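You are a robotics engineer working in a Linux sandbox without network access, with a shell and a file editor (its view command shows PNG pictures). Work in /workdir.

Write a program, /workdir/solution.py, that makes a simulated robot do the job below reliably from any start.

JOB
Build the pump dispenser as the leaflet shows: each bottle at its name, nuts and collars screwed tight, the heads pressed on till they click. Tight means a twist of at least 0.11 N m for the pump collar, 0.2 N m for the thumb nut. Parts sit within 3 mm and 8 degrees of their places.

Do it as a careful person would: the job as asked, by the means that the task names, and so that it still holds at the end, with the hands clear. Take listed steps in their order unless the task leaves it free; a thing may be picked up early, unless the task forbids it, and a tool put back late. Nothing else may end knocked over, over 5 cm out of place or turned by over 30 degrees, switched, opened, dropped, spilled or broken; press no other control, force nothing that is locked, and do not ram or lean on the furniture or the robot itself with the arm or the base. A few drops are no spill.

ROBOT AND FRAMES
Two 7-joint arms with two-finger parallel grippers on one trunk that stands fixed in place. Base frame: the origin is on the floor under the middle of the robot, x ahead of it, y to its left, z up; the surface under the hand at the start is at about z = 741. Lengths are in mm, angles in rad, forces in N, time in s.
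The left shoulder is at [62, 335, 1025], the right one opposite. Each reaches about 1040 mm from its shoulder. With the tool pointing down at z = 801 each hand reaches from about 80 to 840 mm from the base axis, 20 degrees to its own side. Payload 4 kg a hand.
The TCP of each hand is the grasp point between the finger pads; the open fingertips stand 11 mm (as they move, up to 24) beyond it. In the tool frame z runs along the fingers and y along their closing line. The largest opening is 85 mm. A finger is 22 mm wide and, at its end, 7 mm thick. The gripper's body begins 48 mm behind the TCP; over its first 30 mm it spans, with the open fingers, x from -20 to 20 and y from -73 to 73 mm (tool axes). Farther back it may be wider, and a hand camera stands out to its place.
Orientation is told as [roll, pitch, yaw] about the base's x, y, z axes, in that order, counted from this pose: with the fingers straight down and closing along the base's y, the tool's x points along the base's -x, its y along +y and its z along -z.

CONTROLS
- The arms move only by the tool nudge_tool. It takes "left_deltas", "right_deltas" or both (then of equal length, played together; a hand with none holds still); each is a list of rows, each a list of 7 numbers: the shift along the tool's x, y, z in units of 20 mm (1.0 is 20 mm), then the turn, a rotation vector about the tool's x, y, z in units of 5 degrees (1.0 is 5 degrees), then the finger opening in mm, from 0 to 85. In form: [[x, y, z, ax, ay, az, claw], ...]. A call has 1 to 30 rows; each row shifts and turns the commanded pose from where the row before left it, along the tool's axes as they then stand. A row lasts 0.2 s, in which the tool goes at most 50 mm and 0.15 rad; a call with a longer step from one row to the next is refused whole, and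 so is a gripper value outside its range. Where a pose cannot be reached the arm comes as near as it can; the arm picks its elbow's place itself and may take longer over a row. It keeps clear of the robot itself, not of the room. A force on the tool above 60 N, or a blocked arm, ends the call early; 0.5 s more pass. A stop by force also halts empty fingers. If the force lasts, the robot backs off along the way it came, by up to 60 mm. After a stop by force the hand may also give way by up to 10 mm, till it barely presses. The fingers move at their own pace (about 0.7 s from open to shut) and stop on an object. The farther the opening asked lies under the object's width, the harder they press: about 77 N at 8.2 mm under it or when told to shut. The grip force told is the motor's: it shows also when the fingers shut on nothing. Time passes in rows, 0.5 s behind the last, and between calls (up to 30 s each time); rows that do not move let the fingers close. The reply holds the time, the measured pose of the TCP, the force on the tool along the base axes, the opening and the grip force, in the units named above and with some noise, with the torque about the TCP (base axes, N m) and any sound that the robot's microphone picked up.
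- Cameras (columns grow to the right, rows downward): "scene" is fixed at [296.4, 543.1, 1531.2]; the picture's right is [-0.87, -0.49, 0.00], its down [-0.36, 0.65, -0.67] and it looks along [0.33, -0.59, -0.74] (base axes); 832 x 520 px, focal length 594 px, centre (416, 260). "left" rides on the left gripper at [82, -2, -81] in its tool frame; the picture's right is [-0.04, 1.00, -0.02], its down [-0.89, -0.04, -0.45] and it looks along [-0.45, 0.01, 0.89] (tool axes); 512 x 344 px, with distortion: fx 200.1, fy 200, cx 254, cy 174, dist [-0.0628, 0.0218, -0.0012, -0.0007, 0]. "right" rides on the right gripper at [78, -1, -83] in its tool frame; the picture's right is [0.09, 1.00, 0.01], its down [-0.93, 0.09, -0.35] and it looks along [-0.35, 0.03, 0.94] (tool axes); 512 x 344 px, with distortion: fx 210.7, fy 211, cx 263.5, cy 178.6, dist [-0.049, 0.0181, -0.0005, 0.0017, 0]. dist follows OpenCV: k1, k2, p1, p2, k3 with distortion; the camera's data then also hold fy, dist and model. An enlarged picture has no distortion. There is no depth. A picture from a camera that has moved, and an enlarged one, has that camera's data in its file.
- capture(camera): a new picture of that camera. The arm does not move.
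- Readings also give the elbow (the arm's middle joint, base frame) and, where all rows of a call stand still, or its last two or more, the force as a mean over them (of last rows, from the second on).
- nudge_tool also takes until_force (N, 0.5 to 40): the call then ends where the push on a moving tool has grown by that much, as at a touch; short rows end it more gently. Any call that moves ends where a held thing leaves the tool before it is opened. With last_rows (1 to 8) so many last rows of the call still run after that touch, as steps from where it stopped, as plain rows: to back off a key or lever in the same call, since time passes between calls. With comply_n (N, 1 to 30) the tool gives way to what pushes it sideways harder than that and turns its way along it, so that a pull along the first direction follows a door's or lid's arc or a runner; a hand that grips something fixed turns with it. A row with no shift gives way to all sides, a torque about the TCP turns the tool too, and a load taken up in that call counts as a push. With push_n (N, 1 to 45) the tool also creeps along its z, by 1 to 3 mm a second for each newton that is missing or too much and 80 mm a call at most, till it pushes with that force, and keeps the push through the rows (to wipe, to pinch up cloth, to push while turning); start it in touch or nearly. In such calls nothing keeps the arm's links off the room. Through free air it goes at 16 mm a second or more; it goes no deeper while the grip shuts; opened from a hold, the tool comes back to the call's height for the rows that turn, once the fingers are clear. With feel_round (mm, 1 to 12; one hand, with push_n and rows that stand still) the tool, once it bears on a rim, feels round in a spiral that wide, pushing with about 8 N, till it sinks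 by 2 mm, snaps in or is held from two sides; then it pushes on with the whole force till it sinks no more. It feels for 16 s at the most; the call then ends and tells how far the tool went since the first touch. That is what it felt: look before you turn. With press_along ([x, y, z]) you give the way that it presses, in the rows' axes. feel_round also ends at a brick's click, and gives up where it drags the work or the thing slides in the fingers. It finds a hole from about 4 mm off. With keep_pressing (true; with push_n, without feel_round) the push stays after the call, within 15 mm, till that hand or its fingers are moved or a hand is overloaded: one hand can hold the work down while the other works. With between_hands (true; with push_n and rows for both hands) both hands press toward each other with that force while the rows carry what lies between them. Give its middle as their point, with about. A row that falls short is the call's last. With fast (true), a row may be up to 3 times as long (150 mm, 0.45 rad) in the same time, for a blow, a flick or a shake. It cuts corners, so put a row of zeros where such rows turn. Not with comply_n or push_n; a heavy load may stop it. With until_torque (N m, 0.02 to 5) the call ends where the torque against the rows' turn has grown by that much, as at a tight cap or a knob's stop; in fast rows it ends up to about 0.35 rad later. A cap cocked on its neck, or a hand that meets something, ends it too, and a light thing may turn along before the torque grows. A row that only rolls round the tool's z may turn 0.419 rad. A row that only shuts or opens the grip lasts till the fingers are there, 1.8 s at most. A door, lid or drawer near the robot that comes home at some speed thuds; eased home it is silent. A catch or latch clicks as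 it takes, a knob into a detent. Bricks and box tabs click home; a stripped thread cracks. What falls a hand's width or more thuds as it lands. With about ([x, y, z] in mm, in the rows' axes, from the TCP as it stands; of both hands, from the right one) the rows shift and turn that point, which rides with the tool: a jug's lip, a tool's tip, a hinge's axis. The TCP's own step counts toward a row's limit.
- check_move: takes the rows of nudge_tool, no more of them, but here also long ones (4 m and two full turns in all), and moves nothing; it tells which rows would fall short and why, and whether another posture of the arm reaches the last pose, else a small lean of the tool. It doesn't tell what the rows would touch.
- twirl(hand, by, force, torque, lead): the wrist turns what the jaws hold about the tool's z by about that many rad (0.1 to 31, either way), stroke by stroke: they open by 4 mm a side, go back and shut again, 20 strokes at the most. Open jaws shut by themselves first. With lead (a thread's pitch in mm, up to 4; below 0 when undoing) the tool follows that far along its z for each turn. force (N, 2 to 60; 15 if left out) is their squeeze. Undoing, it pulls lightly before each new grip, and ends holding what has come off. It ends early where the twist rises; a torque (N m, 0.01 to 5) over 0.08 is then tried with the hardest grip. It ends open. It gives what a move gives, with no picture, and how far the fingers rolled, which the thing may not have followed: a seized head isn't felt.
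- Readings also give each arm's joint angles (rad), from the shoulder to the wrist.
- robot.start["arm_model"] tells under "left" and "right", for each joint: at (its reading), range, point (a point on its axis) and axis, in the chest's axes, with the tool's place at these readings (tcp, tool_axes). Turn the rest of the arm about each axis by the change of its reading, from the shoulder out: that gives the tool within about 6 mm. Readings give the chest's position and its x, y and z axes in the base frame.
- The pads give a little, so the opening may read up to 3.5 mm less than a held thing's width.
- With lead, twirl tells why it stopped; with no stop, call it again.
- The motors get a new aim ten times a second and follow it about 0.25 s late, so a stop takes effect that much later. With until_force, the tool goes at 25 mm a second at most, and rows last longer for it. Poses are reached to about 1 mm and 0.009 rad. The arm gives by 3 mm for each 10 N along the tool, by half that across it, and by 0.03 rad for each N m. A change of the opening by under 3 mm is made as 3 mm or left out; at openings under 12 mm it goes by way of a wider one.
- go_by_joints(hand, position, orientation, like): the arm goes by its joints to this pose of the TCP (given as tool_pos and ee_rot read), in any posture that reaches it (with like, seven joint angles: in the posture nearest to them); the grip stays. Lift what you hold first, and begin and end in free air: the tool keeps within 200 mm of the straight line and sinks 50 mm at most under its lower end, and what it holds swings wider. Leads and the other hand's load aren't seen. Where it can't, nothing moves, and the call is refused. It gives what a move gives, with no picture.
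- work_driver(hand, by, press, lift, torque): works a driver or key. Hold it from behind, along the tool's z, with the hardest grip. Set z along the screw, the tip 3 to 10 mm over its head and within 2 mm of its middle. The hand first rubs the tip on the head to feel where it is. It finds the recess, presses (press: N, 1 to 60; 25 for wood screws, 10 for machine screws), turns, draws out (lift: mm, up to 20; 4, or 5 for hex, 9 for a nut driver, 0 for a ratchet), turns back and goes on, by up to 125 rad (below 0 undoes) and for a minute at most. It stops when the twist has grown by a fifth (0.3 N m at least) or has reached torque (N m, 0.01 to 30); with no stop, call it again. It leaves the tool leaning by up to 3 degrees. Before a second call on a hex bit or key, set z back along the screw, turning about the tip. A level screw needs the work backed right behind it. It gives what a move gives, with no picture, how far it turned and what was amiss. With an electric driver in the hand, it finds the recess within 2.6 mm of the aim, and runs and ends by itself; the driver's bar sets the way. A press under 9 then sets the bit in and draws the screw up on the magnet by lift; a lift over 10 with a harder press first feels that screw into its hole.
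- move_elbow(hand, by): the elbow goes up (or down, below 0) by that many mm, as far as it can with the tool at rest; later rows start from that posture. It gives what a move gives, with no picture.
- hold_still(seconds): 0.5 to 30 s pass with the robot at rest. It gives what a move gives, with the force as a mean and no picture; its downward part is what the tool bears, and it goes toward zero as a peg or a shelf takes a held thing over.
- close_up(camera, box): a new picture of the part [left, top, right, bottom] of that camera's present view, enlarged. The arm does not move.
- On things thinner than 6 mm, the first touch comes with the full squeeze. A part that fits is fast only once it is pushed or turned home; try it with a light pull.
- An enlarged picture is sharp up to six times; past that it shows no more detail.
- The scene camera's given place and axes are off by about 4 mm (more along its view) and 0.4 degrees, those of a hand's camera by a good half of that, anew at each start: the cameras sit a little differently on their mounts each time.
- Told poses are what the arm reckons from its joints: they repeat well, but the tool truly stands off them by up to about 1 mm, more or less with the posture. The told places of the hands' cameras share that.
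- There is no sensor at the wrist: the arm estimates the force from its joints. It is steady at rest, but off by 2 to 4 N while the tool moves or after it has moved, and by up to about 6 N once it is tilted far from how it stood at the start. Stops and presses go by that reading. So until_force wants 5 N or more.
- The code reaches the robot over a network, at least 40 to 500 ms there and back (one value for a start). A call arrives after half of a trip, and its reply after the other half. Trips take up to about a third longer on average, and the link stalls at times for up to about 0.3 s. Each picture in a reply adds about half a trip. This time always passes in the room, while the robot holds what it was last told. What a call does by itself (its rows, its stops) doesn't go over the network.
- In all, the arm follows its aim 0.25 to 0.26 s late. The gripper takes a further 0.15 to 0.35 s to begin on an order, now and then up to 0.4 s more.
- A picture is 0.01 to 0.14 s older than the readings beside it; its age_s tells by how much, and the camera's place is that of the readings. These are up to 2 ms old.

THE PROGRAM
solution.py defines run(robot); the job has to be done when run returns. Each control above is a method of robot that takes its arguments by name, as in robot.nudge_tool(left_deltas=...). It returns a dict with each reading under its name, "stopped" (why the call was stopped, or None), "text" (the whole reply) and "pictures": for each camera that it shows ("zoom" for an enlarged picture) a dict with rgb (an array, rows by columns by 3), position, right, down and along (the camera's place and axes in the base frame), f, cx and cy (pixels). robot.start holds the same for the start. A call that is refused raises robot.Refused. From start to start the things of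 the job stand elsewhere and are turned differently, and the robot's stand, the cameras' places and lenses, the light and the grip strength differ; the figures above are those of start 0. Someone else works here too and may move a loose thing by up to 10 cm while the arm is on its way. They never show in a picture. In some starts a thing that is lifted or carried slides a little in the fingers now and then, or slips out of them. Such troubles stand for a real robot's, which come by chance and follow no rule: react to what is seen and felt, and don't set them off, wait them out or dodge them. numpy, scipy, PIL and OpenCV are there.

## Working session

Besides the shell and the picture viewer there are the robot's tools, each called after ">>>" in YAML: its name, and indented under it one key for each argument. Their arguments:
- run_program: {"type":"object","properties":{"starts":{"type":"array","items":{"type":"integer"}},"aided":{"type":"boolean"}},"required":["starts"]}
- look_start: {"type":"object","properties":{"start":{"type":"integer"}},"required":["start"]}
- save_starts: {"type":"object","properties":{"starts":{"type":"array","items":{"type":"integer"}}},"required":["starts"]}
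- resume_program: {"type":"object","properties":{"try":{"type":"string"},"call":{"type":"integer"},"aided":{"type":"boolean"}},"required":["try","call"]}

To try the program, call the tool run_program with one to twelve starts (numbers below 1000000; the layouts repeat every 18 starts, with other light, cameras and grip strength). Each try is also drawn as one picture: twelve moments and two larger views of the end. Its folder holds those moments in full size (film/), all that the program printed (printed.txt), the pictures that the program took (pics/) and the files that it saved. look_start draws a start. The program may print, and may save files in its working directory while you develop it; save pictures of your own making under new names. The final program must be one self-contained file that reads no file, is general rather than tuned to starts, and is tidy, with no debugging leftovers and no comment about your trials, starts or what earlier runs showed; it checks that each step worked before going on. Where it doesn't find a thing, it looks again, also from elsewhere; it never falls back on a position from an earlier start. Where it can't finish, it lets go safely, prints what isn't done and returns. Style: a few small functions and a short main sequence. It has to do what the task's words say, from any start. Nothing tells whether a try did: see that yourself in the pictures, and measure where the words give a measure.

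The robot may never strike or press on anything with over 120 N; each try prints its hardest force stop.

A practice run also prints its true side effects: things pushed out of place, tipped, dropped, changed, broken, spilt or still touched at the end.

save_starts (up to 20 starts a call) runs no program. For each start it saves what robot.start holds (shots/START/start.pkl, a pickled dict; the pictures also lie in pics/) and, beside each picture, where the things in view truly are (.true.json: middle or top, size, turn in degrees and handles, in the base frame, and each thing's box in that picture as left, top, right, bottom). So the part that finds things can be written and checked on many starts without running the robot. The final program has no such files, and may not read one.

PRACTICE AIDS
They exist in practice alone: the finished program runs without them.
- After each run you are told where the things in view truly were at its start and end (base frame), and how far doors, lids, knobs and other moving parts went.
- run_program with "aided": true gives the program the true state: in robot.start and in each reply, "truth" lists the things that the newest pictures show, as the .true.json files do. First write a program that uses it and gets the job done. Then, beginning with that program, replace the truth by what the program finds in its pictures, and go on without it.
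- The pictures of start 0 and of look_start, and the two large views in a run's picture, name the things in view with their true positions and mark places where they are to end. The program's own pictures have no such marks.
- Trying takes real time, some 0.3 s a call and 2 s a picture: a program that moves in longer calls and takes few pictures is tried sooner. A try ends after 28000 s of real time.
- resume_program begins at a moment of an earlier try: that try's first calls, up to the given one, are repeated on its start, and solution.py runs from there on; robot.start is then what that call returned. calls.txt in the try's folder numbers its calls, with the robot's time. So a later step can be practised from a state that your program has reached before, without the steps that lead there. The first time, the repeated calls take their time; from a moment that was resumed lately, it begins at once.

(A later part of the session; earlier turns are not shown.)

```bash
cd /workdir && cat src/d_fit.py src/e_find.py src/f_arm.py
```

```text
# ---------------------------------------------------------------- fitting shapes to edges

def edge_normals(view, thing, points, ways):
    """Pixels of edge points, the edges' normals in the picture, and the size of a pixel there."""
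    spots = thing.point(points)
    pixels = view.project(spots)
    along = unit(view.project(thing.point(points + 0.1 * ways)) - pixels)
    return pixels, along[:, ::-1] * (1, -1), abs((spots - view.eye) @ view.pose[:3, 2]) / view.f


def match_edges(view, thing, points, ways, reach):
    """The edge points that have an edge of the picture within `reach` mm: points, pixels, normals, tolerances."""
    pixels, normals, grain = edge_normals(view, thing, points, ways)
    span = min(max(reach / np.median(grain), 1.5), 40)
    steps = np.arange(-span - 1, span + 1.1, 0.5)
    line = pixels[:, None] + steps[:, None] * normals[:, None]
    slopes = [sample(view.tone, line + 0.75 * way[:, None]) - sample(view.tone, line - 0.75 * way[:, None])
              for way in (normals, normals[:, ::-1] * (1, -1))]
    across, along = length(slopes[0]), length(slopes[1])
    before, here, after = across[:, :-2], across[:, 1:-1], across[:, 2:]
    peak = (here > before) & (here >= after) & (here > 0.25) & (here > 2 * along[:, 1:-1])
    merit = (peak & view.shows(line[:, 1:-1])) * here / (here + 1) * np.exp(-1.5 * (steps[1:-1] / span) ** 2)
    rows = np.flatnonzero(merit.max(1) > 0)
    best = merit[rows].argmax(1)
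    a, b, c = before[rows, best], here[rows, best], after[rows, best]
    found = pixels[rows] + normals[rows] * (steps[best + 1] + 0.25 * (a - c) / (a - 2 * b + c))[:, None]
    return points[rows], found, normals[rows], np.hypot(0.3, reach / 6 / grain[rows])


def edge_misfit(view, thing, matches):
    points, found, normals, tolerance = matches
    return ((view.project(thing.point(points)) - found) * normals).sum(1) / tolerance


def improve(misfit, x, trust):
    """A few robust Gauss-Newton steps on unknowns that are expected to be about 1 in size."""
    miss = misfit(x)
    slope = np.transpose([(misfit(x + step) - miss) / 0.01 for step in np.eye(len(x)) * 0.01])
    change = np.zeros(len(x))
    for _ in range(4):
        weighted = slope.T * trust / (1 + (miss + slope @ change) ** 2 / 2)
        change = -np.linalg.solve(weighted @ slope + np.eye(len(x)), weighted @ miss + x)
    return x + change


def shown_edges(view, thing, others):
    points, ways = thing.edges(view.eye, others)
    shown = view.shows(view.project(thing.point(points))) if len(points) else []
    return points[shown], ways[shown]


def fit(thing, views, freedom, reach=3.0, others=(), axes=None):
    """Moves a thing onto the edges in the views. Gives it and the share of its edges that were found.

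    `freedom` tells how far it may be off: in mm along and in degrees about the `axes`, and in percent of its size.
    """
    axes = upright(thing.middle) if axes is None else axes
    freedom = np.diag(freedom)[:, np.flatnonzero(freedom)]

    def varied(x):
        shift, turn, growth = np.split(freedom @ x, (3, 6))
        pose = axes @ frame(shift, np.radians(turn)) @ inverse(axes) @ thing.pose
        return Thing(thing.kind, pose, thing.scale * (1 + growth[0] / 100))

    def misfit(x):
        moved = varied(x)
        return np.concatenate([edge_misfit(view, moved, match) for view, match in matches])

    x = np.zeros(freedom.shape[1])
    for reaches in np.geomspace(reach, 0.7, 6).reshape(2, 3):
        edges = [(view, *shown_edges(view, varied(x), others)) for view in views]
        edges = [edge for edge in edges if len(edge[1]) > 12]
        for reach in reaches:
            matches = [(view, match_edges(view, varied(x), points, ways, reach)) for view, points, ways in edges]
            if sum(len(match[0]) for _, match in matches) < 10:
                return thing, 0.0
            x = improve(misfit, x, 0.2)
    return varied(x), (abs(misfit(x)) < 2.5).sum() / sum(len(edge[1]) for edge in edges)


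# ---------------------------------------------------------------- finding things

GRAIN = 2.0
AREA = np.mgrid[300:1000:GRAIN, -640:640:GRAIN, 0:1][:, :, :, 0].transpose(1, 2, 0)
LOOSE = (4, 4, 4, 4, 4, 6, 0)
ROUND = ("nut", "pump", "collar")


def seen_from_above(view, z):
    """The picture laid on the level z, and how good a view it gives of each spot."""
    spots = AREA + (0, 0, z)
    pixels = view.project(spots)
    shown = cv2.erode(view.shows(pixels).astype(np.uint8), np.ones((5, 5)))
    return sample(view.tone, pixels), (shown * np.maximum(unit(view.eye - spots)[..., 2], 0) ** 4).astype(np.float32)


def table_height(views):
    """The level on which the grain of the table agrees best between the views."""
    def agreement(z):
        grains = []
        for view in views:
            tone, weight = seen_from_above(view, z)
            grain = tone[..., 1] - cv2.blur(tone[..., 1], (9, 9))
            grains.append(grain * weight * (cv2.blur(abs(grain), (11, 11)) < 0.15))
        return (np.sum(grains, 0) ** 2).sum() / np.square(grains).sum()

    rough = max(np.arange(717, 766, 6), key=agreement)
    return float(max(rough + np.arange(-3, 4, 1.5), key=agreement))


def edge_field(tone):
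    """The direction of edges as a doubled angle, of length 1 where they are clear."""
    x, y = (cv2.Sobel(tone, cv2.CV_32F, *order, scale=1 / 8) for order in ((1, 0), (0, 1)))
    xx, yy, xy = (x * x).sum(2), (y * y).sum(2), (x * y).sum(2)
    return np.dstack([xx - yy, 2 * xy]) / (xx + yy + 0.15)[..., None]


def doubled(normals):
    return np.stack([normals[:, 0] ** 2 - normals[:, 1] ** 2, 2 * normals[:, 0] * normals[:, 1]], 1)


def sightings(samples, views):
    """Yields the samples, which lie at one spot, shifted to where the views suggest; the likeliest first."""
    first = samples[0]
    points, ways = first.edges(first.middle + (0, 0, 1000))
    heights = first.point(points)[:, 2]
    level = heights[0] if first.lean < 0.1 else np.sort(heights)[len(heights) // 2]
    points, ways = points[abs(heights - level) < 6], ways[abs(heights - level) < 6]
    layers = [seen_from_above(view, level) for view in views]
    field = sum(edge_field(tone) * weight[..., None] for tone, weight in layers)
    field /= sum(weight for _, weight in layers)[..., None] + 0.05
    best, which = np.full(field.shape[:2], -1.0), np.zeros(field.shape[:2], int)
    for number, thing in enumerate(samples):
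        cells = np.round((thing.point(points) - thing.middle)[:, :2] / GRAIN).astype(int)
        normals = unit((ways @ thing.pose[:2, :3].T) * (1, -1))
        half = abs(cells).max(0)
        stencil = np.zeros((*(2 * half + 1), 2), np.float32)
        np.add.at(stencil, tuple((cells + half).T), doubled(normals) / len(cells))
        score = sum(cv2.filter2D(field[..., i], -1, stencil[..., i], borderType=cv2.BORDER_CONSTANT) for i in (0, 1))
        which[score > best] = number
        best = np.maximum(best, score)
    while best.max() > 0.05:
        cell = np.unravel_index(best.argmax(), best.shape)
        thing = samples[which[cell]]
        yield thing.posed(shifted(thing.pose, AREA[cell] - thing.middle * (1, 1, 0)))
        cv2.circle(best, (int(cell[1]), int(cell[0])), int(16 / GRAIN), -1, -1)


def facing(views, thing, others=(), count=5):
    """The views that show a thing best."""
    spot = thing.face[None]
    views = [view for view in views if view.shows(view.project(spot))[0]
             and all(other.gap(np.linspace(spot[0], view.eye, 40)[1:]) > 0 for other in others)]
    return sorted(views, key=lambda view: length((view.eye - spot[0]) * (2, 2, 1)) / view.f)[:count]


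def best_guess(guesses, views, spread, others=()):
    """Of the guesses, each shifted about on the level, the one that lies best on the views' edges."""
    steps = np.linspace(-spread, spread, int(spread) // 2 * 2 + 1)
    shifts = np.array(list(itertools.product(steps, steps, [0])))
    scores = np.zeros((len(guesses), len(shifts)))
    counts = np.full((len(guesses), 1), 10.0)
    for view in views:
        blur = max(0.3, 0.5 * float(view.f / length(view.eye - guesses[0].at)))
        field = edge_field(cv2.GaussianBlur(view.tone, (0, 0), blur) * max(1, blur))
        for number, guess in enumerate(guesses):
            points, ways = shown_edges(view, guess, others)
            if len(points):
                normals = edge_normals(view, guess, points, ways)[1]
                found = sample(field, view.project(guess.point(points) + shifts[:, None]))
                scores[number] += (found * doubled(normals)).sum((1, 2))
                counts[number] += len(points)
    number, shift = np.unravel_index((scores / counts).argmax(), scores.shape)
    return guesses[number].posed(shifted(guesses[number].pose, shifts[shift])), (scores / counts).max()


def recognise(guess, views, spread, swing, others=(), level=False):
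    """The thing within `spread` mm and `swing` degrees of the guess, and the share of its edges that were found."""
    turns = guess.kind not in ROUND or abs(guess.pose[2, 2]) < 0.9
    step = 200 / guess.span
    yaws = np.radians(step * np.arange(-int(swing / step), swing / step)) if turns else [0]
    thing = best_guess([guess.turned(yaw) for yaw in yaws], views, spread, others)[0]
    return fit(thing, views, LOOSE if guess.kind == "bar" and not level else (4, 4, 0, 0, 0, 6 * turns, 0), 2.5, others)


def overlap(one, other):
    """Whether the middle of one thing lies in, over or under the other."""
    plumb = np.outer(np.arange(-100, 100, 3), (0, 0, 1))
    return min(other.gap(one.middle + plumb), one.gap(other.middle + plumb)) < 2


def find(sample, views, count, taken, around=None):
    """Up to `count` things that rest as the sample does, away from the things `taken`: pairs of thing and share."""
    full = {"head": 360, "bar": 180}.get(sample.kind, 1) if abs(sample.pose[2, 2]) > 0.9 else 360
    step = 400 / sample.span
    guesses = (guess for guess in sightings([sample.turned(yaw) for yaw in np.radians(np.arange(0, full, step))], views)
               if (around is None or length((guess.middle - around)[:2]) < 170)
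               and not any(overlap(guess, thing) for thing in taken) and len(facing(views, guess, taken)) > 1)
    swing = {"head": 180, "bottle": 90}.get(sample.kind, 4) if abs(sample.pose[2, 2]) > 0.9 else 8
    found = []
    for thing, share in sorted((recognise(guess, facing(views, guess, taken), 2, swing, taken)
                                for guess in itertools.islice(guesses, 2 * count + 3)), key=lambda pair: -pair[1]):
        if not any(overlap(thing, other) for other, _ in found):
            found.append((thing, share))
    return found[:count]


def find_stand(views):
    """The stand, whose foot and size also give the table's height and the kit's scale."""
    level = table_height(views)
    guess = next(sightings([Thing("stand", upright((0, 0, level), yaw), scale) for scale in np.arange(0.9, 1.11, 0.025)
                            for yaw in np.radians(np.arange(-160, -19, 2))], views))
    return fit(guess, facing(views, guess, count=10), (4, 4, 3, 0, 0, 3, 3), 4)


def find_leaflet(points):
    """The leaflet is the plane that holds most of the marked points above the table."""
    corners = points[np.random.default_rng(0).permuted(np.tile(np.arange(len(points)), (300, 1)), axis=1)[:, :3]]
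    normals = unit(np.cross(corners[:, 1] - corners[:, 0], corners[:, 2] - corners[:, 0]) + 1e-6)
    on_plane = abs(((points - corners[:, :1]) * normals[:, None]).sum(2)) < 3
    points = points[on_plane[on_plane.sum(1).argmax()]]
    normal = np.linalg.svd(points - points.mean(0), full_matrices=False)[2][2]
    normal *= np.sign(normal[2])
    pose = upright(points.mean(0), heading(normal) + np.pi / 2) @ frame(turn=(np.arccos(normal[2]), 0, 0))
    low, high = np.percentile(apply(inverse(pose), points), (0.5, 99.5), axis=0)
    return Thing("leaflet", pose @ frame(((low[0] + high[0]) / 2, low[1] - 20, 0)), (high[0] - low[0] + 70) / 400)


def colour(views, spots):
    """The usual tone of some spots in the views."""
    tones = [sample(view.tone, pixels)[view.shows(pixels)] for view in views for pixels in [view.project(spots)]]
    return np.median(np.vstack(tones), 0)


# ---------------------------------------------------------------- the arms

UPPER_ARM, FOREARM, WRIST, REACH = 420.8, 314.3, 309.5, 729


def glide(start, goal, step, winding=0):
    """The poses, one for each row, on the straight way to a goal, with `winding` more turns about the tool's z."""
    change = inverse(start) @ goal
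    swing = np.cross((0, 0, 1), change[:3, 2])
    swing = unit(swing) * np.arctan2(length(swing), change[2, 2])
    twist = turn_of(frame(turn=-swing) @ change)[2] + 2 * np.pi * winding
    rows = int(np.ceil(max(1, length(change[:3, 3]) / step, np.hypot(length(swing), twist) / 0.14)))
    return [start @ frame(change[:3, 3] * t, swing * t) @ frame(turn=(0, 0, twist * t))
            for t in np.arange(1, rows + 1) / rows]


class Arm:
    """One arm with its gripper and camera. `load` is the thing that it holds, posed in the tool frame."""

    def __init__(self, robot, side):
        self.robot, self.side, self.sign = robot, side, 1 if side == "left" else -1
        self.shoulder = np.array([60, 330 * self.sign, 1025])
        self.home = hand_pose((400, 480 * self.sign, 1030), 0)
        self.claw, self.load, self.mount_error = 85, None, np.eye(4)
        self.read(robot.start)
        self.lens = robot.start["pictures"][side]
        self.mount = inverse(self.pose) @ View(self.lens, self.mount_error).told

    def read(self, reply):
        self.pose = frame(reply[self.side + "_tool_pos"],
                          Rotation.from_euler("xyz", reply[self.side + "_ee_rot"]).as_rotvec()) @ np.diag([-1, 1, -1, 1])
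        self.width, self.push = reply[self.side + "_gripper_width"], reply[self.side + "_force"][2]
        self.twist, self.roll = reply[self.side + "_moment"][2], self.sign * reply[self.side + "_joint angles"][6]
        return reply

    @property
    def held(self):
        return self.load.posed(self.pose @ self.load.pose)

    @property
    def grips(self):
        return self.load is not None and -4.5 < self.width - width_of(self.load) < 3

    def posture(self, poses):
        """For tool poses, with the elbow up: the wrist's distance from the shoulder, its bend and its roll."""
        wrist = poses[..., :3, 3] - WRIST * poses[..., :3, 2] - self.shoulder
        reach, way = length(wrist), unit(wrist)
        angle = np.arccos(np.clip((FOREARM ** 2 + reach ** 2 - UPPER_ARM ** 2) / (2 * FOREARM * reach), -1, 1))[..., None]
        forearm = way * np.cos(angle) - unit((0, 0, 1) - way * way[..., 2:]) * np.sin(angle)
        x, y, z = np.einsum("...i,...ij->j...", forearm, poses[..., :3, :3])
        return reach, np.arccos(np.clip(z, -1, 1)), -np.arctan2(y, x)

    def strain(self, poses):
        """How awkward tool poses are: 0 if easy, infinite if out of reach."""
        reach, bend, roll = self.posture(poses)
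        strain = (np.maximum(reach - 690, 0) / 40) ** 2 + (roll / 2.5) ** 2 + (np.maximum(0.6 - bend, 0) / 0.3) ** 2
        return np.where((reach > REACH) | (reach < 280) | (bend > 1.97), np.inf, strain)

    def within_reach(self, pose):
        """The pose, drawn in on its level as far as is needed to reach it."""
        inward = unit((self.shoulder - pose[:3, 3]) * (1, 1, 0))
        tries = np.repeat([pose], 50, 0)
        tries[:, :3, 3] += np.outer(np.arange(50) * 5, inward)
        return tries[np.isfinite(self.strain(tries)).argmax()]

    def winding(self, goal):
        """The whole turns to add on the way to a goal so that the wrist keeps off its stops."""
        rolls = np.unwrap(self.posture(np.array([self.pose] + glide(self.pose, goal, 40)))[2])
        roll = self.roll + rolls[-1] - rolls[0]
        return -int(np.sign(roll)) if abs(roll) > max(np.pi, abs(self.roll) + 0.2) else 0

    def play(self, poses, wait=0, **stops):
        """Goes through the poses and rests for `wait` rows. Gives the last reply."""
        steps = [inverse(a) @ b for a, b in zip([self.pose] + poses, poses)] + [np.eye(4)] * wait
        rows = [np.r_[step[:3, 3] / 20, np.degrees(turn_of(step)) / 5, self.claw].tolist() for step in steps]
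        for first in range(0, len(rows), 30):
            reply = self.read(self.robot.nudge_tool(**{self.side + "_deltas": rows[first:first + 30]}, **stops))
            if self.load and not self.grips:
                raise Trouble(f"the {self.load.kind} is no longer held")
            if reply["stopped"]:
                if not stops:
                    raise Trouble(reply["stopped"])
                break
        return reply

    def move(self, goal, step=20, wait=0, **stops):
        return self.play(glide(self.pose, goal, step, self.winding(goal)), wait, **stops)

    def nudge(self, down=0.0, turn=0.0):
        """Shifts and turns the arm's aim, also where the tool cannot follow."""
        return self.move(raised(self.pose, -down) @ frame(turn=(0, 0, turn)), 4, wait=1)

    def settle(self, goal):
        """Takes up what the joints' friction has left of the way to a goal."""
        for _ in range(2):
            if length(goal[:3, 3] - self.pose[:3, 3]) > 0.5 or length(turn_of(inverse(goal) @ self.pose)) > 0.006:
                self.move(goal, 10, wait=2)

    def feel_to(self, goal, force=6):
        """Goes gently towards a goal. Tells whether it touched something."""
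        return bool(self.move(goal, 4, until_force=force)["stopped"])

    def open(self, opening):
        self.claw, self.load = opening, None
        self.play([], wait=1)

    def shut(self):
        self.claw = 0
        self.play([], wait=1)

    def twirl(self, **how):
        reply = self.read(self.robot.twirl(hand=self.side, **how))
        self.claw = min(self.width, 85)
        return reply

    def look(self, spot=None, field=None, at_load=False):
        """The whole view of the camera, or an enlarged one that is `field` mm high round a spot."""
        if spot is None:
            picture = self.robot.capture(camera=self.side)["pictures"][self.side]
        else:
            picture = self.robot.close_up(camera=self.side, box=self.box_round(spot, field))["pictures"]["zoom"]
        view = View(picture, self.mount_error)
        for low, high in hand_boxes(min(self.width, 85))[:5]:
            margin = np.sign(high - low) * 2.5
            view.hide(apply(self.pose, list(itertools.product(*zip(low - margin * (1, 0.4, 1), high + margin)))))
        if self.load and not at_load:
            for solid in SHAPES[self.load.kind].solids:
                foot = outline(solid, 3.0)[0]
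                view.hide(self.held.point(np.vstack([foot, foot + (0, 0, solid.high - solid.low)])))
        return view

    def box_round(self, spot, field):
        local = apply(inverse(self.pose @ self.mount), spot)
        flat, size = local[:2] / local[2], np.array(np.shape(self.lens["rgb"])[1::-1])
        flat *= 1 + self.lens["dist"][0] * (flat @ flat) + self.lens["dist"][1] * (flat @ flat) ** 2
        half = size / 2 * np.clip(field * self.lens["f"] / local[2] / size[1], 1 / 6, 0.8)
        middle = np.clip(flat * self.lens["f"] + (self.lens["cx"], self.lens["cy"]), half, size - half)
        return [int(value) for value in np.r_[middle - half, middle + half]]
```

```bash
cd /workdir && cat src/g_plan.py src/h_look.py
```

```text
# ---------------------------------------------------------------- planning

TILTS = np.radians([-30, -20, -10, 0, 10, 20, 30, 38, 45, 52])
SPARE = 16  # how much wider than a part the fingers open
Plan = namedtuple("Plan", "arm grip goal")


class Bench:
    """What is known of the room: the arms, the table, the things by name, and the seats of the fitted ones."""

    def __init__(self, robot):
        self.robot, self.arms = robot, [Arm(robot, side) for side in ("left", "right")]
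        self.things, self.seats, self.missing, self.failed = {}, {}, set(), []
        self.table, self.scale, self.bar_rest = 760.0, 1.0, None

    def others(self, *names):
        return [thing for name, thing in self.things.items() if name not in names and name not in self.missing]

    def seat(self, kind, place, above=0.0):
        return self.things["stand"].pose @ frame(np.multiply((place, 0, PARTS[kind].seat + above), self.scale))

    def goals(self, kind, place):
        return [self.seat(kind, place, PARTS[kind].stroke) @ upright((0, 0, 0), yaw)
                for yaw in np.radians(PARTS[kind].turns)]

    def fitted(self, name, thing):
        self.things[name], self.seats[name] = thing, inverse(self.things["stand"].pose) @ thing.pose
        self.missing.discard(name)

    def move_stand(self, pose):
        pose = upright((*pose[:2, 3], self.table), heading(pose[:, 0]))
        for name, seat in [("stand", np.eye(4)), *self.seats.items()]:
            self.things[name] = self.things[name].posed(pose @ seat)

    def gaps(self, poses, points, others, floor=0.0):
        """For each tool pose, how far the points that ride with the tool keep from the things and the table."""
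        points = points @ np.transpose(poses, (0, 2, 1))[:, :3, :3] + np.array(poses)[:, None, :3, 3]
        return np.min([points[..., 2].min(1) - self.table - floor] + [thing.gap(points) for thing in others], 0)


def cheapest(options, costs, extra):
    """The option whose cost and extra cost are least together, and that sum; or None."""
    best, least = None, np.inf
    for number in np.argsort(costs):
        if costs[number] >= least - 0.2:
            break
        cost = costs[number] + extra(options[number])
        if cost < least:
            best, least = options[number], cost
    return best, least


def crowding(bench, pose, opening, others):
    """How tight it is for the hand to come down to a pose: 0 with room to spare, infinite if it would touch."""
    gap = bench.gaps([raised(pose, z) for z in (0, 15, 40)], hand_points(opening), others).min()
    repeats = sum(length(apply(inverse(pose) @ tried, (40, 0, 0)) - (40, 0, 0)) < 25 for tried in bench.failed)
    return (max(7 - gap, 0) / 4) ** 2 + 1.5 * repeats if gap > 0.4 else np.inf


def easiest(bench, choices, opening, others):
    """Of some pairs of an arm and a pose, the best to work in."""
    choice = cheapest(choices, [arm.strain(pose) for arm, pose in choices],
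                      lambda choice: crowding(bench, choice[1], opening, others))[0]
    if choice is None:
        raise Trouble("no hand can get there")
    return choice


def direct_plan(bench, thing, goals, others):
    """The best arm, grip and goal to take a thing to one of the goals in one go, and its cost; or None."""
    part, lying = PARTS[thing.kind], thing.lean > 0.5 or goals[0][2, 2] < 0.9
    ways = np.array(list(itertools.product(np.radians(part.sides), TILTS[:7] if thing.kind == "bar" else TILTS,
                                           (0, 3, 6) if lying else (0,))))
    grips = np.array([grip_on(thing, *way) for way in ways])
    poses = np.array([thing.pose, *goals])[:, None] @ grips
    strains = np.array([(arm.strain(poses) + arm.strain(raised(poses, part.entry + 15))) / 2 for arm in bench.arms])
    costs = strains[:, :1] + strains[:, 1:] + (ways[:, 1] / 0.6) ** 2 + ways[:, 2] / 3
    options = np.argwhere(np.isfinite(costs))
    tight = lru_cache(None)(lambda where, grip: crowding(bench, poses[where, grip], width_of(thing) + SPARE, others))

    def extra(option):
        at_start = tight(0, option[2])
        return at_start if np.isinf(at_start) else at_start + tight(option[1] + 1, option[2])

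    best, cost = cheapest(options, costs[tuple(options.T)], extra)
    return None if best is None else Plan(bench.arms[best[0]], grips[best[2]], goals[best[1]]), cost


def free_spot(bench, others):
    """A clear spot on the table, within easy reach of both arms."""
    spots = np.mgrid[440:620:10, -260:260:10, 0:1].reshape(3, -1).T + (0, 0, bench.table)
    room = np.min([thing.gap(spots[:, None] + (0, 0, 5), 90) for thing in others], 0)
    room = np.minimum(room, length(spots - bench.bar_rest) - 60)
    return spots[(room - 0.2 * length(spots[:, :2] - (520, 0))).argmax()]


def plan_for(bench, name, goals):
    """How to take a thing to one of the goals or, if no grip allows that, to a better place on the table first."""
    thing, others = bench.things[name], bench.others(name)
    plan, cost = direct_plan(bench, thing, goals, others)
    if plan:
        return plan, True
    spot = free_spot(bench, others)
    stops = [upright(spot, yaw) for yaw in np.radians(ANY[::2])]
    ahead = [wrapped(heading(stop[:, 0]) - heading(goal[:, 0])) for stop in stops for goal in goals]
    ahead = np.abs(ahead).reshape(len(stops), -1).min(1)
    for limit in (0.6, 1.2, 2.0):
        plan = direct_plan(bench, thing, [stop for stop, turn in zip(stops, ahead) if turn < limit], others)[0]
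        if plan and thing.kind != "pump":
            return plan, False
    raise Trouble(f"no hand can take the {name}")


def carried_points(arm):
    points = hand_points(round(min(max(arm.width, arm.claw), 85)))
    return np.vstack([points, arm.load.point(skin(arm.load.kind))]) if arm.load else points


def route(bench, arm, goal):
    """A short way to the goal on which the hand and its load keep well clear of everything."""
    points, others, winding = carried_points(arm), bench.others(), arm.winding(goal)
    ends = np.array([arm.pose, goal])
    end_gaps = bench.gaps(ends, points, others, 12)

    def corner(pose, rise, back):
        return arm.within_reach(shifted(pose, (-back, 0, ends[:, 2, 3].max() + rise - pose[2, 3])))

    def way(corners, step):
        legs = zip([arm.pose] + corners, corners + [goal], [0, winding, 0] if corners else [winding])
        return [pose for start, end, turns in legs for pose in glide(start, end, step, turns) + [end]]

    def risk(corners):
        poses = np.array(way(corners, 12))
        wanted = np.minimum((end_gaps + 0.15 * length(poses[:, None, :3, 3] - ends[:, :3, 3])).min(1) - 1, 22)
        gaps = bench.gaps(poses, points, others, 12)
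        return (np.maximum(wanted - gaps, 0) ** 2).sum() / 200 if gaps.min() > min(3, end_gaps.min() - 1) else np.inf

    options = [[]] + [[corner(arm.pose, rise, first), corner(goal, rise, second)]
                      for rise in (0, 25, 50, 85, 120, 160, 210) for first in (0, 90) for second in (0, 90)]
    lengths = [length(np.diff([pose[:3, 3] for pose in [arm.pose, *corners, goal]], axis=0)).sum() for corners in options]
    corners = cheapest(options, np.divide(lengths, 300), risk)[0]
    if corners is None:
        raise Trouble("there is no clear way for the hand")
    return way(corners, 35)


def go(bench, arm, goal, wait=0):
    """Takes a hand to a pose. The other one gets out of the way first, unless it steadies the stand."""
    for other in bench.arms:
        if other is not arm and "hand" not in bench.things and length((other.pose - other.home)[:3, 3]) > 20:
            other.play(route(bench, other, other.home))
    arm.play(route(bench, arm, goal), wait)


def stepped_back(pose, by=32):
    """The pose, shifted on its level so that the camera sees what was under the fingers."""
    return shifted(pose, -by * unit(pose[:3, 0] * (1, 1, 0)))


def lookout(bench, arm, pose, rise):
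    """A clear pose at least `rise` above the given one, from which the camera looks past the fingers at that."""
    poses = [arm.within_reach(stepped_back(raised(pose, rise + more))) for more in range(0, 160, 10)]
    return poses[np.minimum(bench.gaps(poses, carried_points(arm), bench.others()), 10).argmax()]


def screwing_poses(thing):
    return np.array([upright(thing.at) @ grip_on(thing, side, 0, 2) for side in np.radians(ANY)])


def steadying_pose(bench, arm, work):
    """Shut fingertips on the stand's corner on the arm's side, leaning away from a hand that turns above `work`."""
    corner, tip = bench.things["stand"].point((-124 * arm.sign, -31, 14)), fingertip(0)
    poses = [hand_pose(corner, yaw, tilt) @ frame(turn=(0, 0, spin))
             for yaw in np.radians(ANY) for tilt in (0.6, 0.75, 0.9, 1.05) for spin in np.radians(ANY[::2])]
    poses = np.array([shifted(pose, corner - tips[tips[:, 2] < tips[:, 2].min() + 1].mean(0)) for pose in poses
                      for tips in [apply(pose, list(itertools.product((-11, 11), (-7, 7), [tip])))]])
    wrists = arm.sign * (poses[:, 1, 3] - WRIST * poses[:, 1, 2] - work.at[1])
    room = Thing("twirl", upright(work.at), 1.0).gap(np.array([apply(pose, hand_points(0)[::4]) for pose in poses]), 70)

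    def tightness(pose):
        gap = bench.gaps([raised(pose, 12) @ frame((0, 0, -back)) for back in (0, 30, 60)], hand_points(0),
                         bench.others(), 14).min()
        gap = min(gap, bench.gaps([pose], hand_points(0), bench.others("stand"))[0])
        return (max(11 - gap, 0) / 4) ** 2 if gap > 2 else np.inf

    pose = cheapest(poses, arm.strain(poses) + ((70 - room) / 20) ** 2 + np.maximum(250 - wrists, 0) / 80, tightness)[0]
    if pose is None:
        raise Trouble("there is no room to steady the stand")
    return pose


def overreach(bench, poses):
    """For poses of the stand, by how much its threads lie beyond an upright hand's reach. Each arm has its end."""
    wrists = [(x * bench.scale, 0, z * bench.scale + WRIST) for places, z in ((POSTS, 175), (POCKETS, 192)) for x in places]
    left, right = (length(np.array([apply(pose, wrists) for pose in poses]) - arm.shoulder) for arm in bench.arms)
    return np.c_[left[:, (0, 2)], right[:, (1, 4)], np.minimum(left, right)].max(1) - REACH


def better_stand_pose(bench):
    """The least move that brings the stand within reach without pushing other things."""
    stand, loose = bench.things["stand"], bench.others("stand", "leaflet", *bench.seats)
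    moves = np.array(list(itertools.product(range(-160, 1, 4), range(-48, 49, 8), range(-24, 25, 3))))
    poses = [upright(stand.at + (x, y, 0), stand.yaw + np.radians(yaw)) for x, y, yaw in moves]
    costs = length(moves * (1, 1, 1.5)) / 10 + np.where(overreach(bench, poses) > -6, np.inf, 0)
    points = np.vstack([thing.point(skin(thing.kind)) for thing in loose] + [(0, 0, 0)])

    def pushing(pose):
        return max(12 - min(stand.posed(step).gap(points) for step in glide(stand.pose, pose, 15)), 0) / 3

    pose = cheapest(poses, costs, pushing)[0]
    if pose is None:
        raise Trouble("the stand is too far away")
    return pose


# ---------------------------------------------------------------- keeping track of things

# for the left hand: place, yaw and tilt
STATIONS = [((470, 260, 1020), 2.3, -0.1), ((560, 120, 1010), 1.3, 0), ((640, 60, 1020), 0.45, 0.55),
            ((730, 110, 1020), 0.2, 0.6), ((720, 250, 1020), 0.1, 0.6), ((660, 400, 1010), -0.1, 0.5),
            ((480, 330, 1000), 0, 0.4), ((490, 130, 990), 0.2, 0.4), ((620, 240, 1000), -1.7, 0)]
SURE = 0.41  # the share of a thing's edges that has to be found
IN_HAND = (3, 0.5, 3, 0.3, 5, 0.3, 0)


def survey(bench, arm):
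    arm.claw, views = 85, []
    for (x, y, z), yaw, tilt in STATIONS:
        go(bench, arm, hand_pose((x, y * arm.sign, z), -yaw * arm.sign, tilt), wait=5)
        views.append(arm.look())
    return views


def find_missing(bench, views):
    for kind in ("bar", "pump", "bottle", "collar", "nut", "head"):
        names = sorted(name for name in bench.missing if bench.things[name].kind == kind)
        if names:
            foot = bench.table + {"bar": 11, "pump": 12}.get(kind, 0) * bench.scale
            taken = [thing for thing in bench.others() if (kind, thing.kind) != ("pump", "rack")]
            found = [thing for thing, share in
                     find(Thing(kind, upright((0, 0, foot)), bench.scale), views, len(names), taken) if share > SURE]
            for name, thing in zip(names, sorted(found, key=lambda thing: -thing.at[1])):
                bench.things[name] = thing
                bench.missing.remove(name)
            if kind == "bottle" and len(found) == len(names) > 1:
                name_bottles(bench, views, names)


def name_bottles(bench, views, names):
    """Numbers the bottles after the tags on the stand that have their colours."""
    tags = [colour(views, bench.things["stand"].point(outline(tag._replace(half_x=16.5, half_y=3.5), 2.0)[0]))
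            for name in names for tag in [TAGS[int(name[-1]) - 1]]]
    bottles = [bench.things[name] for name in names]
    tones = [colour(facing(views, bottle), bottle.point(outline(block(18, 15, 93), 2.0)[0])) for bottle in bottles]
    order = min(itertools.permutations(range(len(names))),
                key=lambda order: length(unit(np.array(tags)) - unit(np.array(tones))[list(order)]).sum())
    bench.things.update({name: bottles[number] for name, number in zip(names, order)})


def take_stock(bench):
    """Looks over the table with both hands, calibrates their cameras, and finds everything."""
    views, marks = [], np.empty((0, 3))
    for arm in bench.arms:
        own = survey(bench, arm)
        arm.mount_error, shared = calibrate(own)
        for view in own:
            view.pose = view.told @ arm.mount_error
        views, marks = views + own, np.vstack([marks, shared])
    stand, share = find_stand(views)
    if share < SURE:
        raise Trouble("the stand is not to be seen")
    bench.table, bench.scale = stand.at[2], stand.scale
    parts = {name: stand._replace(kind=kind) for name, kind, _ in STEPS}
    bench.things = {"stand": stand, "leaflet": find_leaflet(marks[marks[:, 2] > bench.table + 15]), **parts}
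    bench.missing = set(parts)
    find_missing(bench, views)
    if bench.missing:
        raise Trouble("not to be seen: " + ", ".join(sorted(bench.missing)))
    first, middle, last = (bench.things[f"pump {number}"].at for number in (1, 2, 3))
    bench.things["rack"] = Thing("rack", upright((*middle[:2], bench.table), heading(last - first)), bench.scale)
    bench.bar_rest = bench.things["bar 1"].at


def search(bench):
    """Looks over the table again, with the empty hands, for what is not where it was."""
    views = []
    for arm in sorted(bench.arms, key=lambda arm: -arm.sign * bench.things[min(bench.missing)].at[1]):
        if not arm.load:
            views += survey(bench, arm)
            find_missing(bench, views)
            if not bench.missing:
                return
    raise Trouble("not to be seen: " + ", ".join(sorted(bench.missing)))


def inspect(bench, arm, name):
    """Takes a close look at a thing and notes where it is. A fitted part tells where the whole stand is."""
    thing, fitted = bench.things[name], name == "stand" or name in bench.seats
    others = bench.others(name, "rack")
    seen, share = recognise(thing, [arm.look(thing.face, thing.span + 35)], 8, 8, others, level=fitted)
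    if share < SURE:
        bench.missing.add(name)
        raise Trouble(f"the {name} is not where it was")
    if fitted:
        move = seen.pose @ inverse(thing.pose) if thing.kind in ("stand", "bar") else frame(seen.at - thing.at)
        bench.move_stand(move @ bench.things["stand"].pose)
    else:
        bench.things[name] = seen
    return seen


def check_hold(arm):
    """Looks at the load and notes how it has shifted in the fingers since the first such look."""
    view = arm.look(arm.held.face, arm.held.span + 45, at_load=True)
    first = arm.bias is None
    guess = arm.held if first else arm.held.posed(arm.held.pose @ arm.bias)
    seen, share = fit(guess, [view], IN_HAND, 4, axes=arm.pose)
    if first:
        arm.bias = inverse(guess.pose) @ seen.pose
    elif share > SURE:
        arm.load = arm.load.posed(inverse(arm.pose) @ seen.pose @ inverse(arm.bias))
```

```bash
cd /workdir && cat src/i_steps.py dev/hooks.py dev/build.sh dev/ed.py dev/tape.py
```

```text
# ---------------------------------------------------------------- handling

def reach_for(bench, arm, name, grip, opening):
    """Looks at a thing from close by, then lowers the open fingers round it."""
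    arm.claw = opening
    go(bench, arm, lookout(bench, arm, bench.things[name].pose @ grip, 45), wait=4)
    pose = inspect(bench, arm, name).pose @ grip
    go(bench, arm, raised(pose, 30))
    arm.feel_to(pose, 10)
    if arm.pose[2, 3] > pose[2, 3] + 3:
        bench.failed.append(pose)
        raise Trouble(f"the fingers met something on their way to the {name}")
    arm.settle(pose)


def pick_up(bench, name, plan):
    arm = plan.arm
    reach_for(bench, arm, name, plan.grip, width_of(bench.things[name]) + SPARE)
    thing = bench.things[name]
    load = thing.posed(inverse(arm.pose) @ thing.pose)
    arm.shut()
    arm.load, arm.bias = load, None
    bench.missing.add(name)
    arm.play([], wait=2)
    check_hold(arm)
    arm.move(raised(arm.pose, PARTS[thing.kind].entry * thing.scale + 15), 10)


def let_go(arm):
    arm.open(width_of(arm.load) + SPARE)
    arm.move(arm.within_reach(raised(arm.pose, 35)), 10)


def set_down(bench, name, plan):
    arm = plan.arm
    pose = plan.goal @ inverse(arm.load.pose)
    go(bench, arm, raised(pose, 20))
    arm.feel_to(raised(pose, -3))
    bench.things[name] = arm.load.posed(plan.goal)
    bench.missing.remove(name)
    let_go(arm)


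def fetch(bench, name, goals):
    """Picks a thing up so that it can be taken to one of the goals. Gives the arm that holds it."""
    for _ in range(4):
        plan, direct = plan_for(bench, name, goals)
        pick_up(bench, name, plan)
        if direct:
            return plan
        set_down(bench, name, plan)
    raise Trouble(f"the {name} cannot be turned the right way")


def draw_stand_near(bench):
    """Slides the stand, by a wall between its pockets, to where an upright hand reaches all its threads."""
    if bench.missing:
        search(bench)
    if overreach(bench, [bench.things["stand"].pose])[0] < 0:
        return
    stand, goal = bench.things["stand"], better_stand_pose(bench)
    swept = [stand.posed(pose) for pose in glide(stand.pose, goal, 10)]
    for name, kind, _ in STEPS:
        thing = bench.things[name]
        if kind not in ("bar", "pump") and min(step.gap(thing.point(skin(kind))) for step in swept) < 10:
            spot = free_spot(bench, bench.others(name) + swept)
            set_down(bench, name, fetch(bench, name, [upright(spot, yaw) for yaw in np.radians(ANY[::2])]))
    grips = [hand_pose(np.multiply((x, 0, 22), stand.scale), way * np.pi / 2, way * tilt) @ frame((0, 0, -fingertip(13)))
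             for x in (-30, 30) for way in (1, -1) for tilt in (0.45, 0.55)]
    arm, pose = easiest(bench, [(arm, stand.pose @ grip) for arm in bench.arms for grip in grips], 28,
                        bench.others("stand"))
    grip = inverse(stand.pose) @ pose
    reach_for(bench, arm, "stand", grip, 28)
    arm.shut()
    arm.move(goal @ grip, 5, wait=2)
    arm.settle(goal @ grip)
    bench.move_stand(arm.pose @ inverse(grip))
    arm.open(28)
    arm.move(raised(arm.pose, 30), 10)
    go(bench, arm, lookout(bench, arm, goal @ grip, 100), wait=4)
    if overreach(bench, [inspect(bench, arm, "stand").pose])[0] > 0:
        raise Trouble("the stand is still too far away")


def insert(bench, arm, name, place):
    """Lowers the held part into its place, aiming by the camera, until it rests there."""
    kind, part = arm.load.kind, PARTS[arm.load.kind]
    pose = easiest(bench, [(arm, goal @ inverse(arm.load.pose)) for goal in bench.goals(kind, place)],
                   width_of(arm.load) + SPARE, bench.others())[1]
    seat, entry = inverse(bench.things["stand"].pose) @ pose @ arm.load.pose, part.entry * bench.scale
    bases = ["bar 1" if "bar 1" in bench.seats else "stand"] + [base + name[-2:] for base in part.base]
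    for miss in ((0, 0), (0, 0), (1.5, 0), (-1.5, 0), (0, 1.5), (0, -1.5)):
        over = raised(pose, entry + 12)
        if kind == "bar":
            over = shifted(over, -100 * bench.things["stand"].pose[:3, 1])
        go(bench, arm, over if kind == "bottle" else arm.within_reach(stepped_back(over)), wait=4)
        check_hold(arm)
        for base in bases:
            inspect(bench, arm, base)
        pose = bench.things["stand"].pose @ shifted(seat, (*miss, 0)) @ inverse(arm.load.pose)
        arm.move(raised(pose, entry + 7), 10, wait=2)
        arm.settle(raised(pose, entry + 7))
        arm.feel_to(raised(pose, -5), 7)
        if arm.pose[2, 3] < pose[2, 3] + 3.5:
            return bench.things["stand"].pose @ seat
        arm.move(raised(pose, entry + 12), 10)
    raise Trouble(f"the {name} does not go into its place")


def press_till_click(arm):
    travel, clicked = 0, False
    while not clicked and arm.push < 48 and travel < 60:
        clicked = "snap" in arm.nudge(down=4)["text"]
        travel += 4
    arm.nudge(down=-max(travel - 6, 0))
    return clicked


def steady_stand(bench, arm, work):
    """Presses the shut fingers onto a corner of the stand, which would otherwise turn along with a thread."""
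    pose = steadying_pose(bench, arm, work)
    arm.claw = 0
    go(bench, arm, raised(pose, 12) @ frame((0, 0, -60)))
    arm.move(raised(pose, 12), 15)
    bench.things["hand"] = Thing("hand", pose, 1.0)
    if not arm.feel_to(raised(pose, -30), 10) or abs(arm.pose[2, 3] - pose[2, 3]) > 8:
        raise Trouble("the hand found no hold on the stand")
    arm.nudge(down=5)


def release_stand(bench):
    hand = bench.things.pop("hand", None)
    if hand:
        arm = min(bench.arms, key=lambda arm: length(arm.pose[:3, 3] - hand.at))
        arm.nudge(down=-10)
        arm.move(raised(hand.pose, 12) @ frame((0, 0, -60)), 15)


def screw_down(bench, name, place):
    thing = bench.things[name]
    thread, opening = THREADS[thing.kind], width_of(thing) + SPARE
    poses = screwing_poses(thing)
    arm, helper = sorted(bench.arms, key=lambda arm: arm.strain(poses).min() + 9 * (arm.sign * place > 0))
    grip = inverse(thing.pose) @ easiest(bench, [(arm, pose) for pose in poses], opening, bench.others(name))[1]
    steady_stand(bench, helper, thing)
    reach_for(bench, arm, name, grip, opening)
    seat = bench.seat(thing.kind, place)
    for _ in range(6):
        reply = arm.twirl(by=31, force=20, torque=thread.torque, lead=thread.pitch * thing.scale)
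        if reply["stopped"]:
            break
        arm.nudge(down=min(arm.pose[2, 3] - (seat @ grip)[2, 3], 0))
    if "torque asked for" not in (reply["stopped"] or ""):
        raise Trouble(f"the {name} does not get tight")
    after_twirl(bench, arm, thing)
    bench.fitted(name, thing.posed(seat))
    arm.move(arm.within_reach(raised(arm.pose, 35)), 10)
    go(bench, arm, lookout(bench, arm, seat @ grip, 50), wait=4)
    release_stand(bench)
    inspect(bench, arm, "bar 1")
    inspect(bench, arm, name)


def after_twirl(bench, arm, thing):
    pass


def fit_part(bench, name, kind, place):
    if name not in bench.seats:
        arm = next((arm for arm in bench.arms if arm.load), None)
        if not arm:
            if bench.missing:
                search(bench)
            arm = fetch(bench, name, bench.goals(kind, place)).arm
        pose = insert(bench, arm, name, place)
        if kind == "head":
            if not press_till_click(arm):
                raise Trouble(f"the {name} did not click")
            pose = bench.seat(kind, place)
        bench.fitted(name, arm.load.posed(pose))
        let_go(arm)
        if kind not in THREADS:
            go(bench, arm, lookout(bench, arm, arm.pose, 10), wait=4)
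            inspect(bench, arm, name)
    if kind in THREADS:
        screw_down(bench, name, place)


def withdraw(bench):
    """Lifts the hands clear of the work. One that has lost its load opens first."""
    release_stand(bench)
    for arm in bench.arms:
        if arm.load and not arm.grips:
            arm.open(min(arm.width + SPARE, 85))
        if arm.pose[2, 3] < bench.table + 220:
            arm.move(arm.within_reach(raised(arm.pose, 40 + (PARTS[arm.load.kind].entry if arm.load else 0))), 10)


def persist(bench, step, *details):
    """Does a step, starting it anew after each trouble. Tells whether it got done."""
    for attempt in range(7):
        try:
            if attempt:
                withdraw(bench)
            step(bench, *details)
            return True
        except (Trouble, bench.robot.Refused) as trouble:
            print(f"Trouble: {trouble}")
    return False


def park(bench):
    for arm in bench.arms:
        arm.play(route(bench, arm, arm.home))


def run(robot):
    bench = Bench(robot)
    to_do = list(STEPS)
    if persist(bench, take_stock) and persist(bench, draw_stand_near):
        while to_do and persist(bench, fit_part, *to_do[0]):
            to_do.pop(0)
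    persist(bench, park)
    print("Not done: " + ", ".join(name for name, _, _ in to_do) if to_do else "The dispenser is built.")


# ================= dev hooks =================
import pickle, time, os, traceback, sys
np.set_printoptions(precision=1, suppress=True, linewidth=200)
_D = dict(n=0, t=0.0, log=None, pic=0, truth=[], dir='.', bench=None, draw=True)
def LOG(*a):
    print('%4d %6.1f' % (_D['n'], _D['t']), *a, file=_D['log'], flush=True)
_print = print
MAX_TROUBLES = 4
def print(*a, **k):
    _print(*a, **k)
    if 'file' not in k and _D['log'] and _D['log'] is not sys.stdout: LOG('PRINT', *a)
    if 'file' not in k and str(a[0]).startswith('Trouble'):
        _D['troubles'] = _D.get('troubles', 0) + 1
        if _D['troubles'] >= MAX_TROUBLES: raise EndOfTape('too many troubles')
class EndOfTape(BaseException): pass
def read_tape(path):
    out = []
    with open(path, 'rb') as f:
        while True:
            try: out.append(pickle.load(f))
            except Exception: return out
class Proxy:
    def __init__(s, robot, tape=None, upto=0):
        s._r, s._tape, s._upto = robot, tape, upto
        s.Refused = robot.Refused if robot else type('Refused', (Exception,), {})
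        s.start = tape[0][2] if tape else robot.start
        s._f = open('tape.pkl', 'wb') if robot else None
        s._save('start', {}, s.start)
    def _save(s, name, kw, r):
        if s._f: pickle.dump((name, kw, r if isinstance(r, str) else dict(r)), s._f); s._f.flush()
    def __getattr__(s, name):
        def call(**kw):
            _D['n'] += 1
            if s._tape and _D['n'] <= s._upto:
                if _D['n'] >= len(s._tape): raise EndOfTape('end')
                nm, _, r = s._tape[_D['n']]
                if nm != name: raise EndOfTape('diverged at %d: %s vs %s' % (_D['n'], nm, name))
            elif s._r is None: raise EndOfTape('upto')
            else:
                try: r = getattr(s._r, name)(**kw)
                except s.Refused as e: r = str(e)
            s._save(name, kw, r)
            if isinstance(r, str): LOG('REFUSED', name, r); raise s.Refused(r)
            _D['t'] = r.get('time_s', _D['t'])
            if r.get('truth') and r.get('pictures'): _D['truth'] = r['truth']
            extra = [l[:110] for l in r['text'].split('\n') if 'heard' in l or 'reach' in l or 'short' in l]
            if name == 'twirl': LOG('   twirl', kw['torque'], 'rolled', r.get('fingers rolled'), 'z', r[kw['hand'] + '_tool_pos'][2], (r['stopped'] or '')[-50:], extra or '')
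            elif extra or (r.get('stopped') and 'until_force' not in kw): LOG('   !', name, r.get('stopped'), extra)
            return r
        return call
def _desc(x):
    if isinstance(x, Thing): return '%s@%s y%.1f l%.1f' % (x.kind, x.at, np.degrees(x.yaw), np.degrees(x.lean))
    if isinstance(x, Plan): return '%s side%d tilt%d' % (x.arm.side, np.degrees(heading(x.grip[:, 0])), round(np.degrees(np.arcsin(x.grip[2, 0]))))
    if isinstance(x, Arm): return x.side
    if isinstance(x, (str, int, float, bool, np.bool_)): return str(x)
    return ''
def _trace(name, result=False):
    f = globals()[name]
    def g(*a, **k):
        if a and isinstance(a[0], Bench): _D['bench'] = a[0]
        LOG(name.upper(), *filter(None, map(_desc, a)))
        r = f(*a, **k)
        if result: LOG('  ->', _desc(r))
        return r
    globals()[name] = g
def _overlay(view, things, others, label):
    if not _D['draw']: return
    im = (255 * (view.rgb / 255.) ** .75).astype('u1')[:, :, ::-1].copy()
    im[(view.open == 0) & (np.indices(view.open.shape).sum(0) % 6 == 0)] = (255, 0, 255)
    for t, col in zip(things, ((0, 0, 255), (0, 255, 0))):
        p, w = shown_edges(view, t, others)
        for u in view.project(t.point(p)): cv2.circle(im, tuple(int(v) for v in np.round(u)), 1, col, -1)
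    cv2.putText(im, '%d %s' % (_D['n'], label), (4, 16), 0, .55, (255, 255, 0), 2)
    os.makedirs(_D['dir'] + '/dbg', exist_ok=True)
    cv2.imwrite(_D['dir'] + '/dbg/%04d_%s.jpg' % (_D['n'], label.split()[0] + '_' + things[0].kind), im)
_fit = fit
def fit(thing, views, freedom, reach=3.0, others=(), axes=None):
    r = _fit(thing, views, freedom, reach, others, axes)
    if axes is not None and len(views) == 1:
        d = inverse(axes) @ r[0].pose @ inverse(thing.pose) @ axes
        LOG('   hand', thing.kind, 'shift', d[:3, 3], 'turn', np.degrees(turn_of(d)), 'share %.2f' % r[1])
        for t in _D['truth']:
            if length(np.array(t['centre']) - thing.middle) < 30 and {'pump': 'dip'}.get(thing.kind, thing.kind) in t['name']:
                LOG('      true in tool', apply(inverse(axes), t['centre']), 'yaw %d' % np.degrees(wrapped(np.radians(t['yaw']) - heading(axes[:, 0]))), 'tilt', t['tilt'])
        _overlay(views[0], [thing, r[0]], others, 'hand %.2f' % r[1])
    return r
_recognise = recognise
def recognise(guess, views, spread, swing, others=(), **k):
    r = _recognise(guess, views, spread, swing, others, **k)
    if len(views) == 1:
        LOG('   see', _desc(r[0]), 'moved', r[0].at - guess.at, '%.1f' % np.degrees(wrapped(r[0].yaw - guess.yaw)), 'share %.2f' % r[1])
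        _overlay(views[0], [guess, r[0]], others, 'see %.2f' % r[1])
    return r
_find = find
def find(sample, *a, **k):
    r = _find(sample, *a, **k); LOG('   find', *['%s %.2f |' % (_desc(t), s) for t, s in r]); return r
_feel = Arm.feel_to
def _feel_to(s, goal, *a, **k):
    r = _feel(s, goal, *a, **k); LOG('   feel', r, 'off', s.pose[:3, 3] - goal[:3, 3], 'push', s.push); return r
Arm.feel_to = _feel_to
_shut = Arm.shut
def _shut2(s): _shut(s); LOG('   shut', s.width, 'at', s.pose[:3, 3], 'roll %.1f' % s.roll)
Arm.shut = _shut2
_nudge = Arm.nudge
def _nudge2(s, down=0., turn=0.):
    r = _nudge(s, down, turn); _D.setdefault('nud', []).append('%.2f' % s.twist if turn else '[%+d z%.1f F%.0f M%.2f]' % (down, s.pose[2, 3], s.push, s.twist))
    if down < 0: LOG('   nudges', *_D.pop('nud'))
    return r
Arm.nudge = _nudge2
for _n in 'take_stock search pick_up set_down draw_stand_near insert screw_down fit_part withdraw park steady_stand'.split():
    if _n in globals(): _trace(_n)
for _n in 'tighten press_till_click'.split():
    if _n in globals(): _trace(_n, True)
_run = run
def run(robot):
    _D['log'] = open('log.txt', 'w'); t0 = time.time()
    tape = read_tape('/workdir/runs/%s/tape.pkl' % RESUME[0]) if RESUME else None
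    try: _run(Proxy(robot, tape, RESUME[1] if RESUME else 0))
    except EndOfTape as e: LOG('CUT', e); _print('cut:', e)
    except BaseException: LOG(traceback.format_exc()); _print(traceback.format_exc()[-600:])
    LOG('END real %.0f' % (time.time() - t0))
def replay(folder, upto=10 ** 9, log=None, draw=False):
    _D.update(log=log or open(os.devnull, 'w'), dir='/tmp', n=0, draw=draw)
    try: _run(Proxy(None, read_tape('/workdir/runs/%s/tape.pkl' % folder), upto))
    except EndOfTape as e: _print('tape:', e)
    return _D['bench']
RESUME = None
#!/bin/bash
# build.sh final | dev [extra python line]
cd /workdir; cat src/*.py > solution.py
if [ "$1" != final ]; then cat dev/hooks.py >> solution.py; shift; for l in "$@"; do if [ -f "$l" ]; then cat "$l"; else echo "$l"; fi >> solution.py; done; fi
python3 -c "import ast;ast.parse(open('solution.py').read())" && wc -l solution.py
def sub(f,a,b):
    import glob
    f=glob.glob('/workdir/src/%s_*.py'%f)[0] if len(f)==1 else f
    s=open(f).read(); assert s.count(a)==1,(f,a,s.count(a)); open(f,'w').write(s.replace(a,b))
def cut(f,a,b,new):
    import glob
    f=glob.glob('/workdir/src/%s_*.py'%f)[0] if len(f)==1 else f
    s=open(f).read(); i=s.index(a); j=s.index(b,i+1) if b else len(s); open(f,'w').write(s[:i]+new+s[j:])
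import pickle,sys,glob,numpy as np
np.set_printoptions(precision=1,suppress=True,linewidth=200)
def read_tape(path):
    out=[]
    with open(path,'rb') as f:
        while True:
            try: out.append(pickle.load(f))
            except Exception: return out
if __name__=='__main__':
    T=read_tape(glob.glob('/workdir/runs/%s/tape.pkl'%sys.argv[1])[0]); side='left'
    for i in range(int(sys.argv[2]),min(int(sys.argv[3])+1,len(T))):
        n,kw,r=T[i]; side='left' if 'left_deltas' in kw or 'left' in kw.values() else 'right'
        if isinstance(r,str): print(i,n,r); continue
        if side+'_tool_pos' in r:
            d=np.array(kw.get(side+'_deltas',[[0]*7]))
            print(i,n[:5],len(d),d[:,:3].sum(0)*20,'t',r['time_s'],r[side+'_tool_pos'],'F',r[side+'_force'],'M',r[side+'_moment'],'w',r[side+'_gripper_width'],(r['stopped'] or '')[:70],[l for l in r['text'].split('\n') if 'heard' in l] or '')
        elif len(sys.argv)>4: print(i,n,[(t['name'][:9],t['centre'],t['yaw'],t['tilt']) for t in r.get('truth',[]) if any(a in t['name'] for a in sys.argv[4:])])
```

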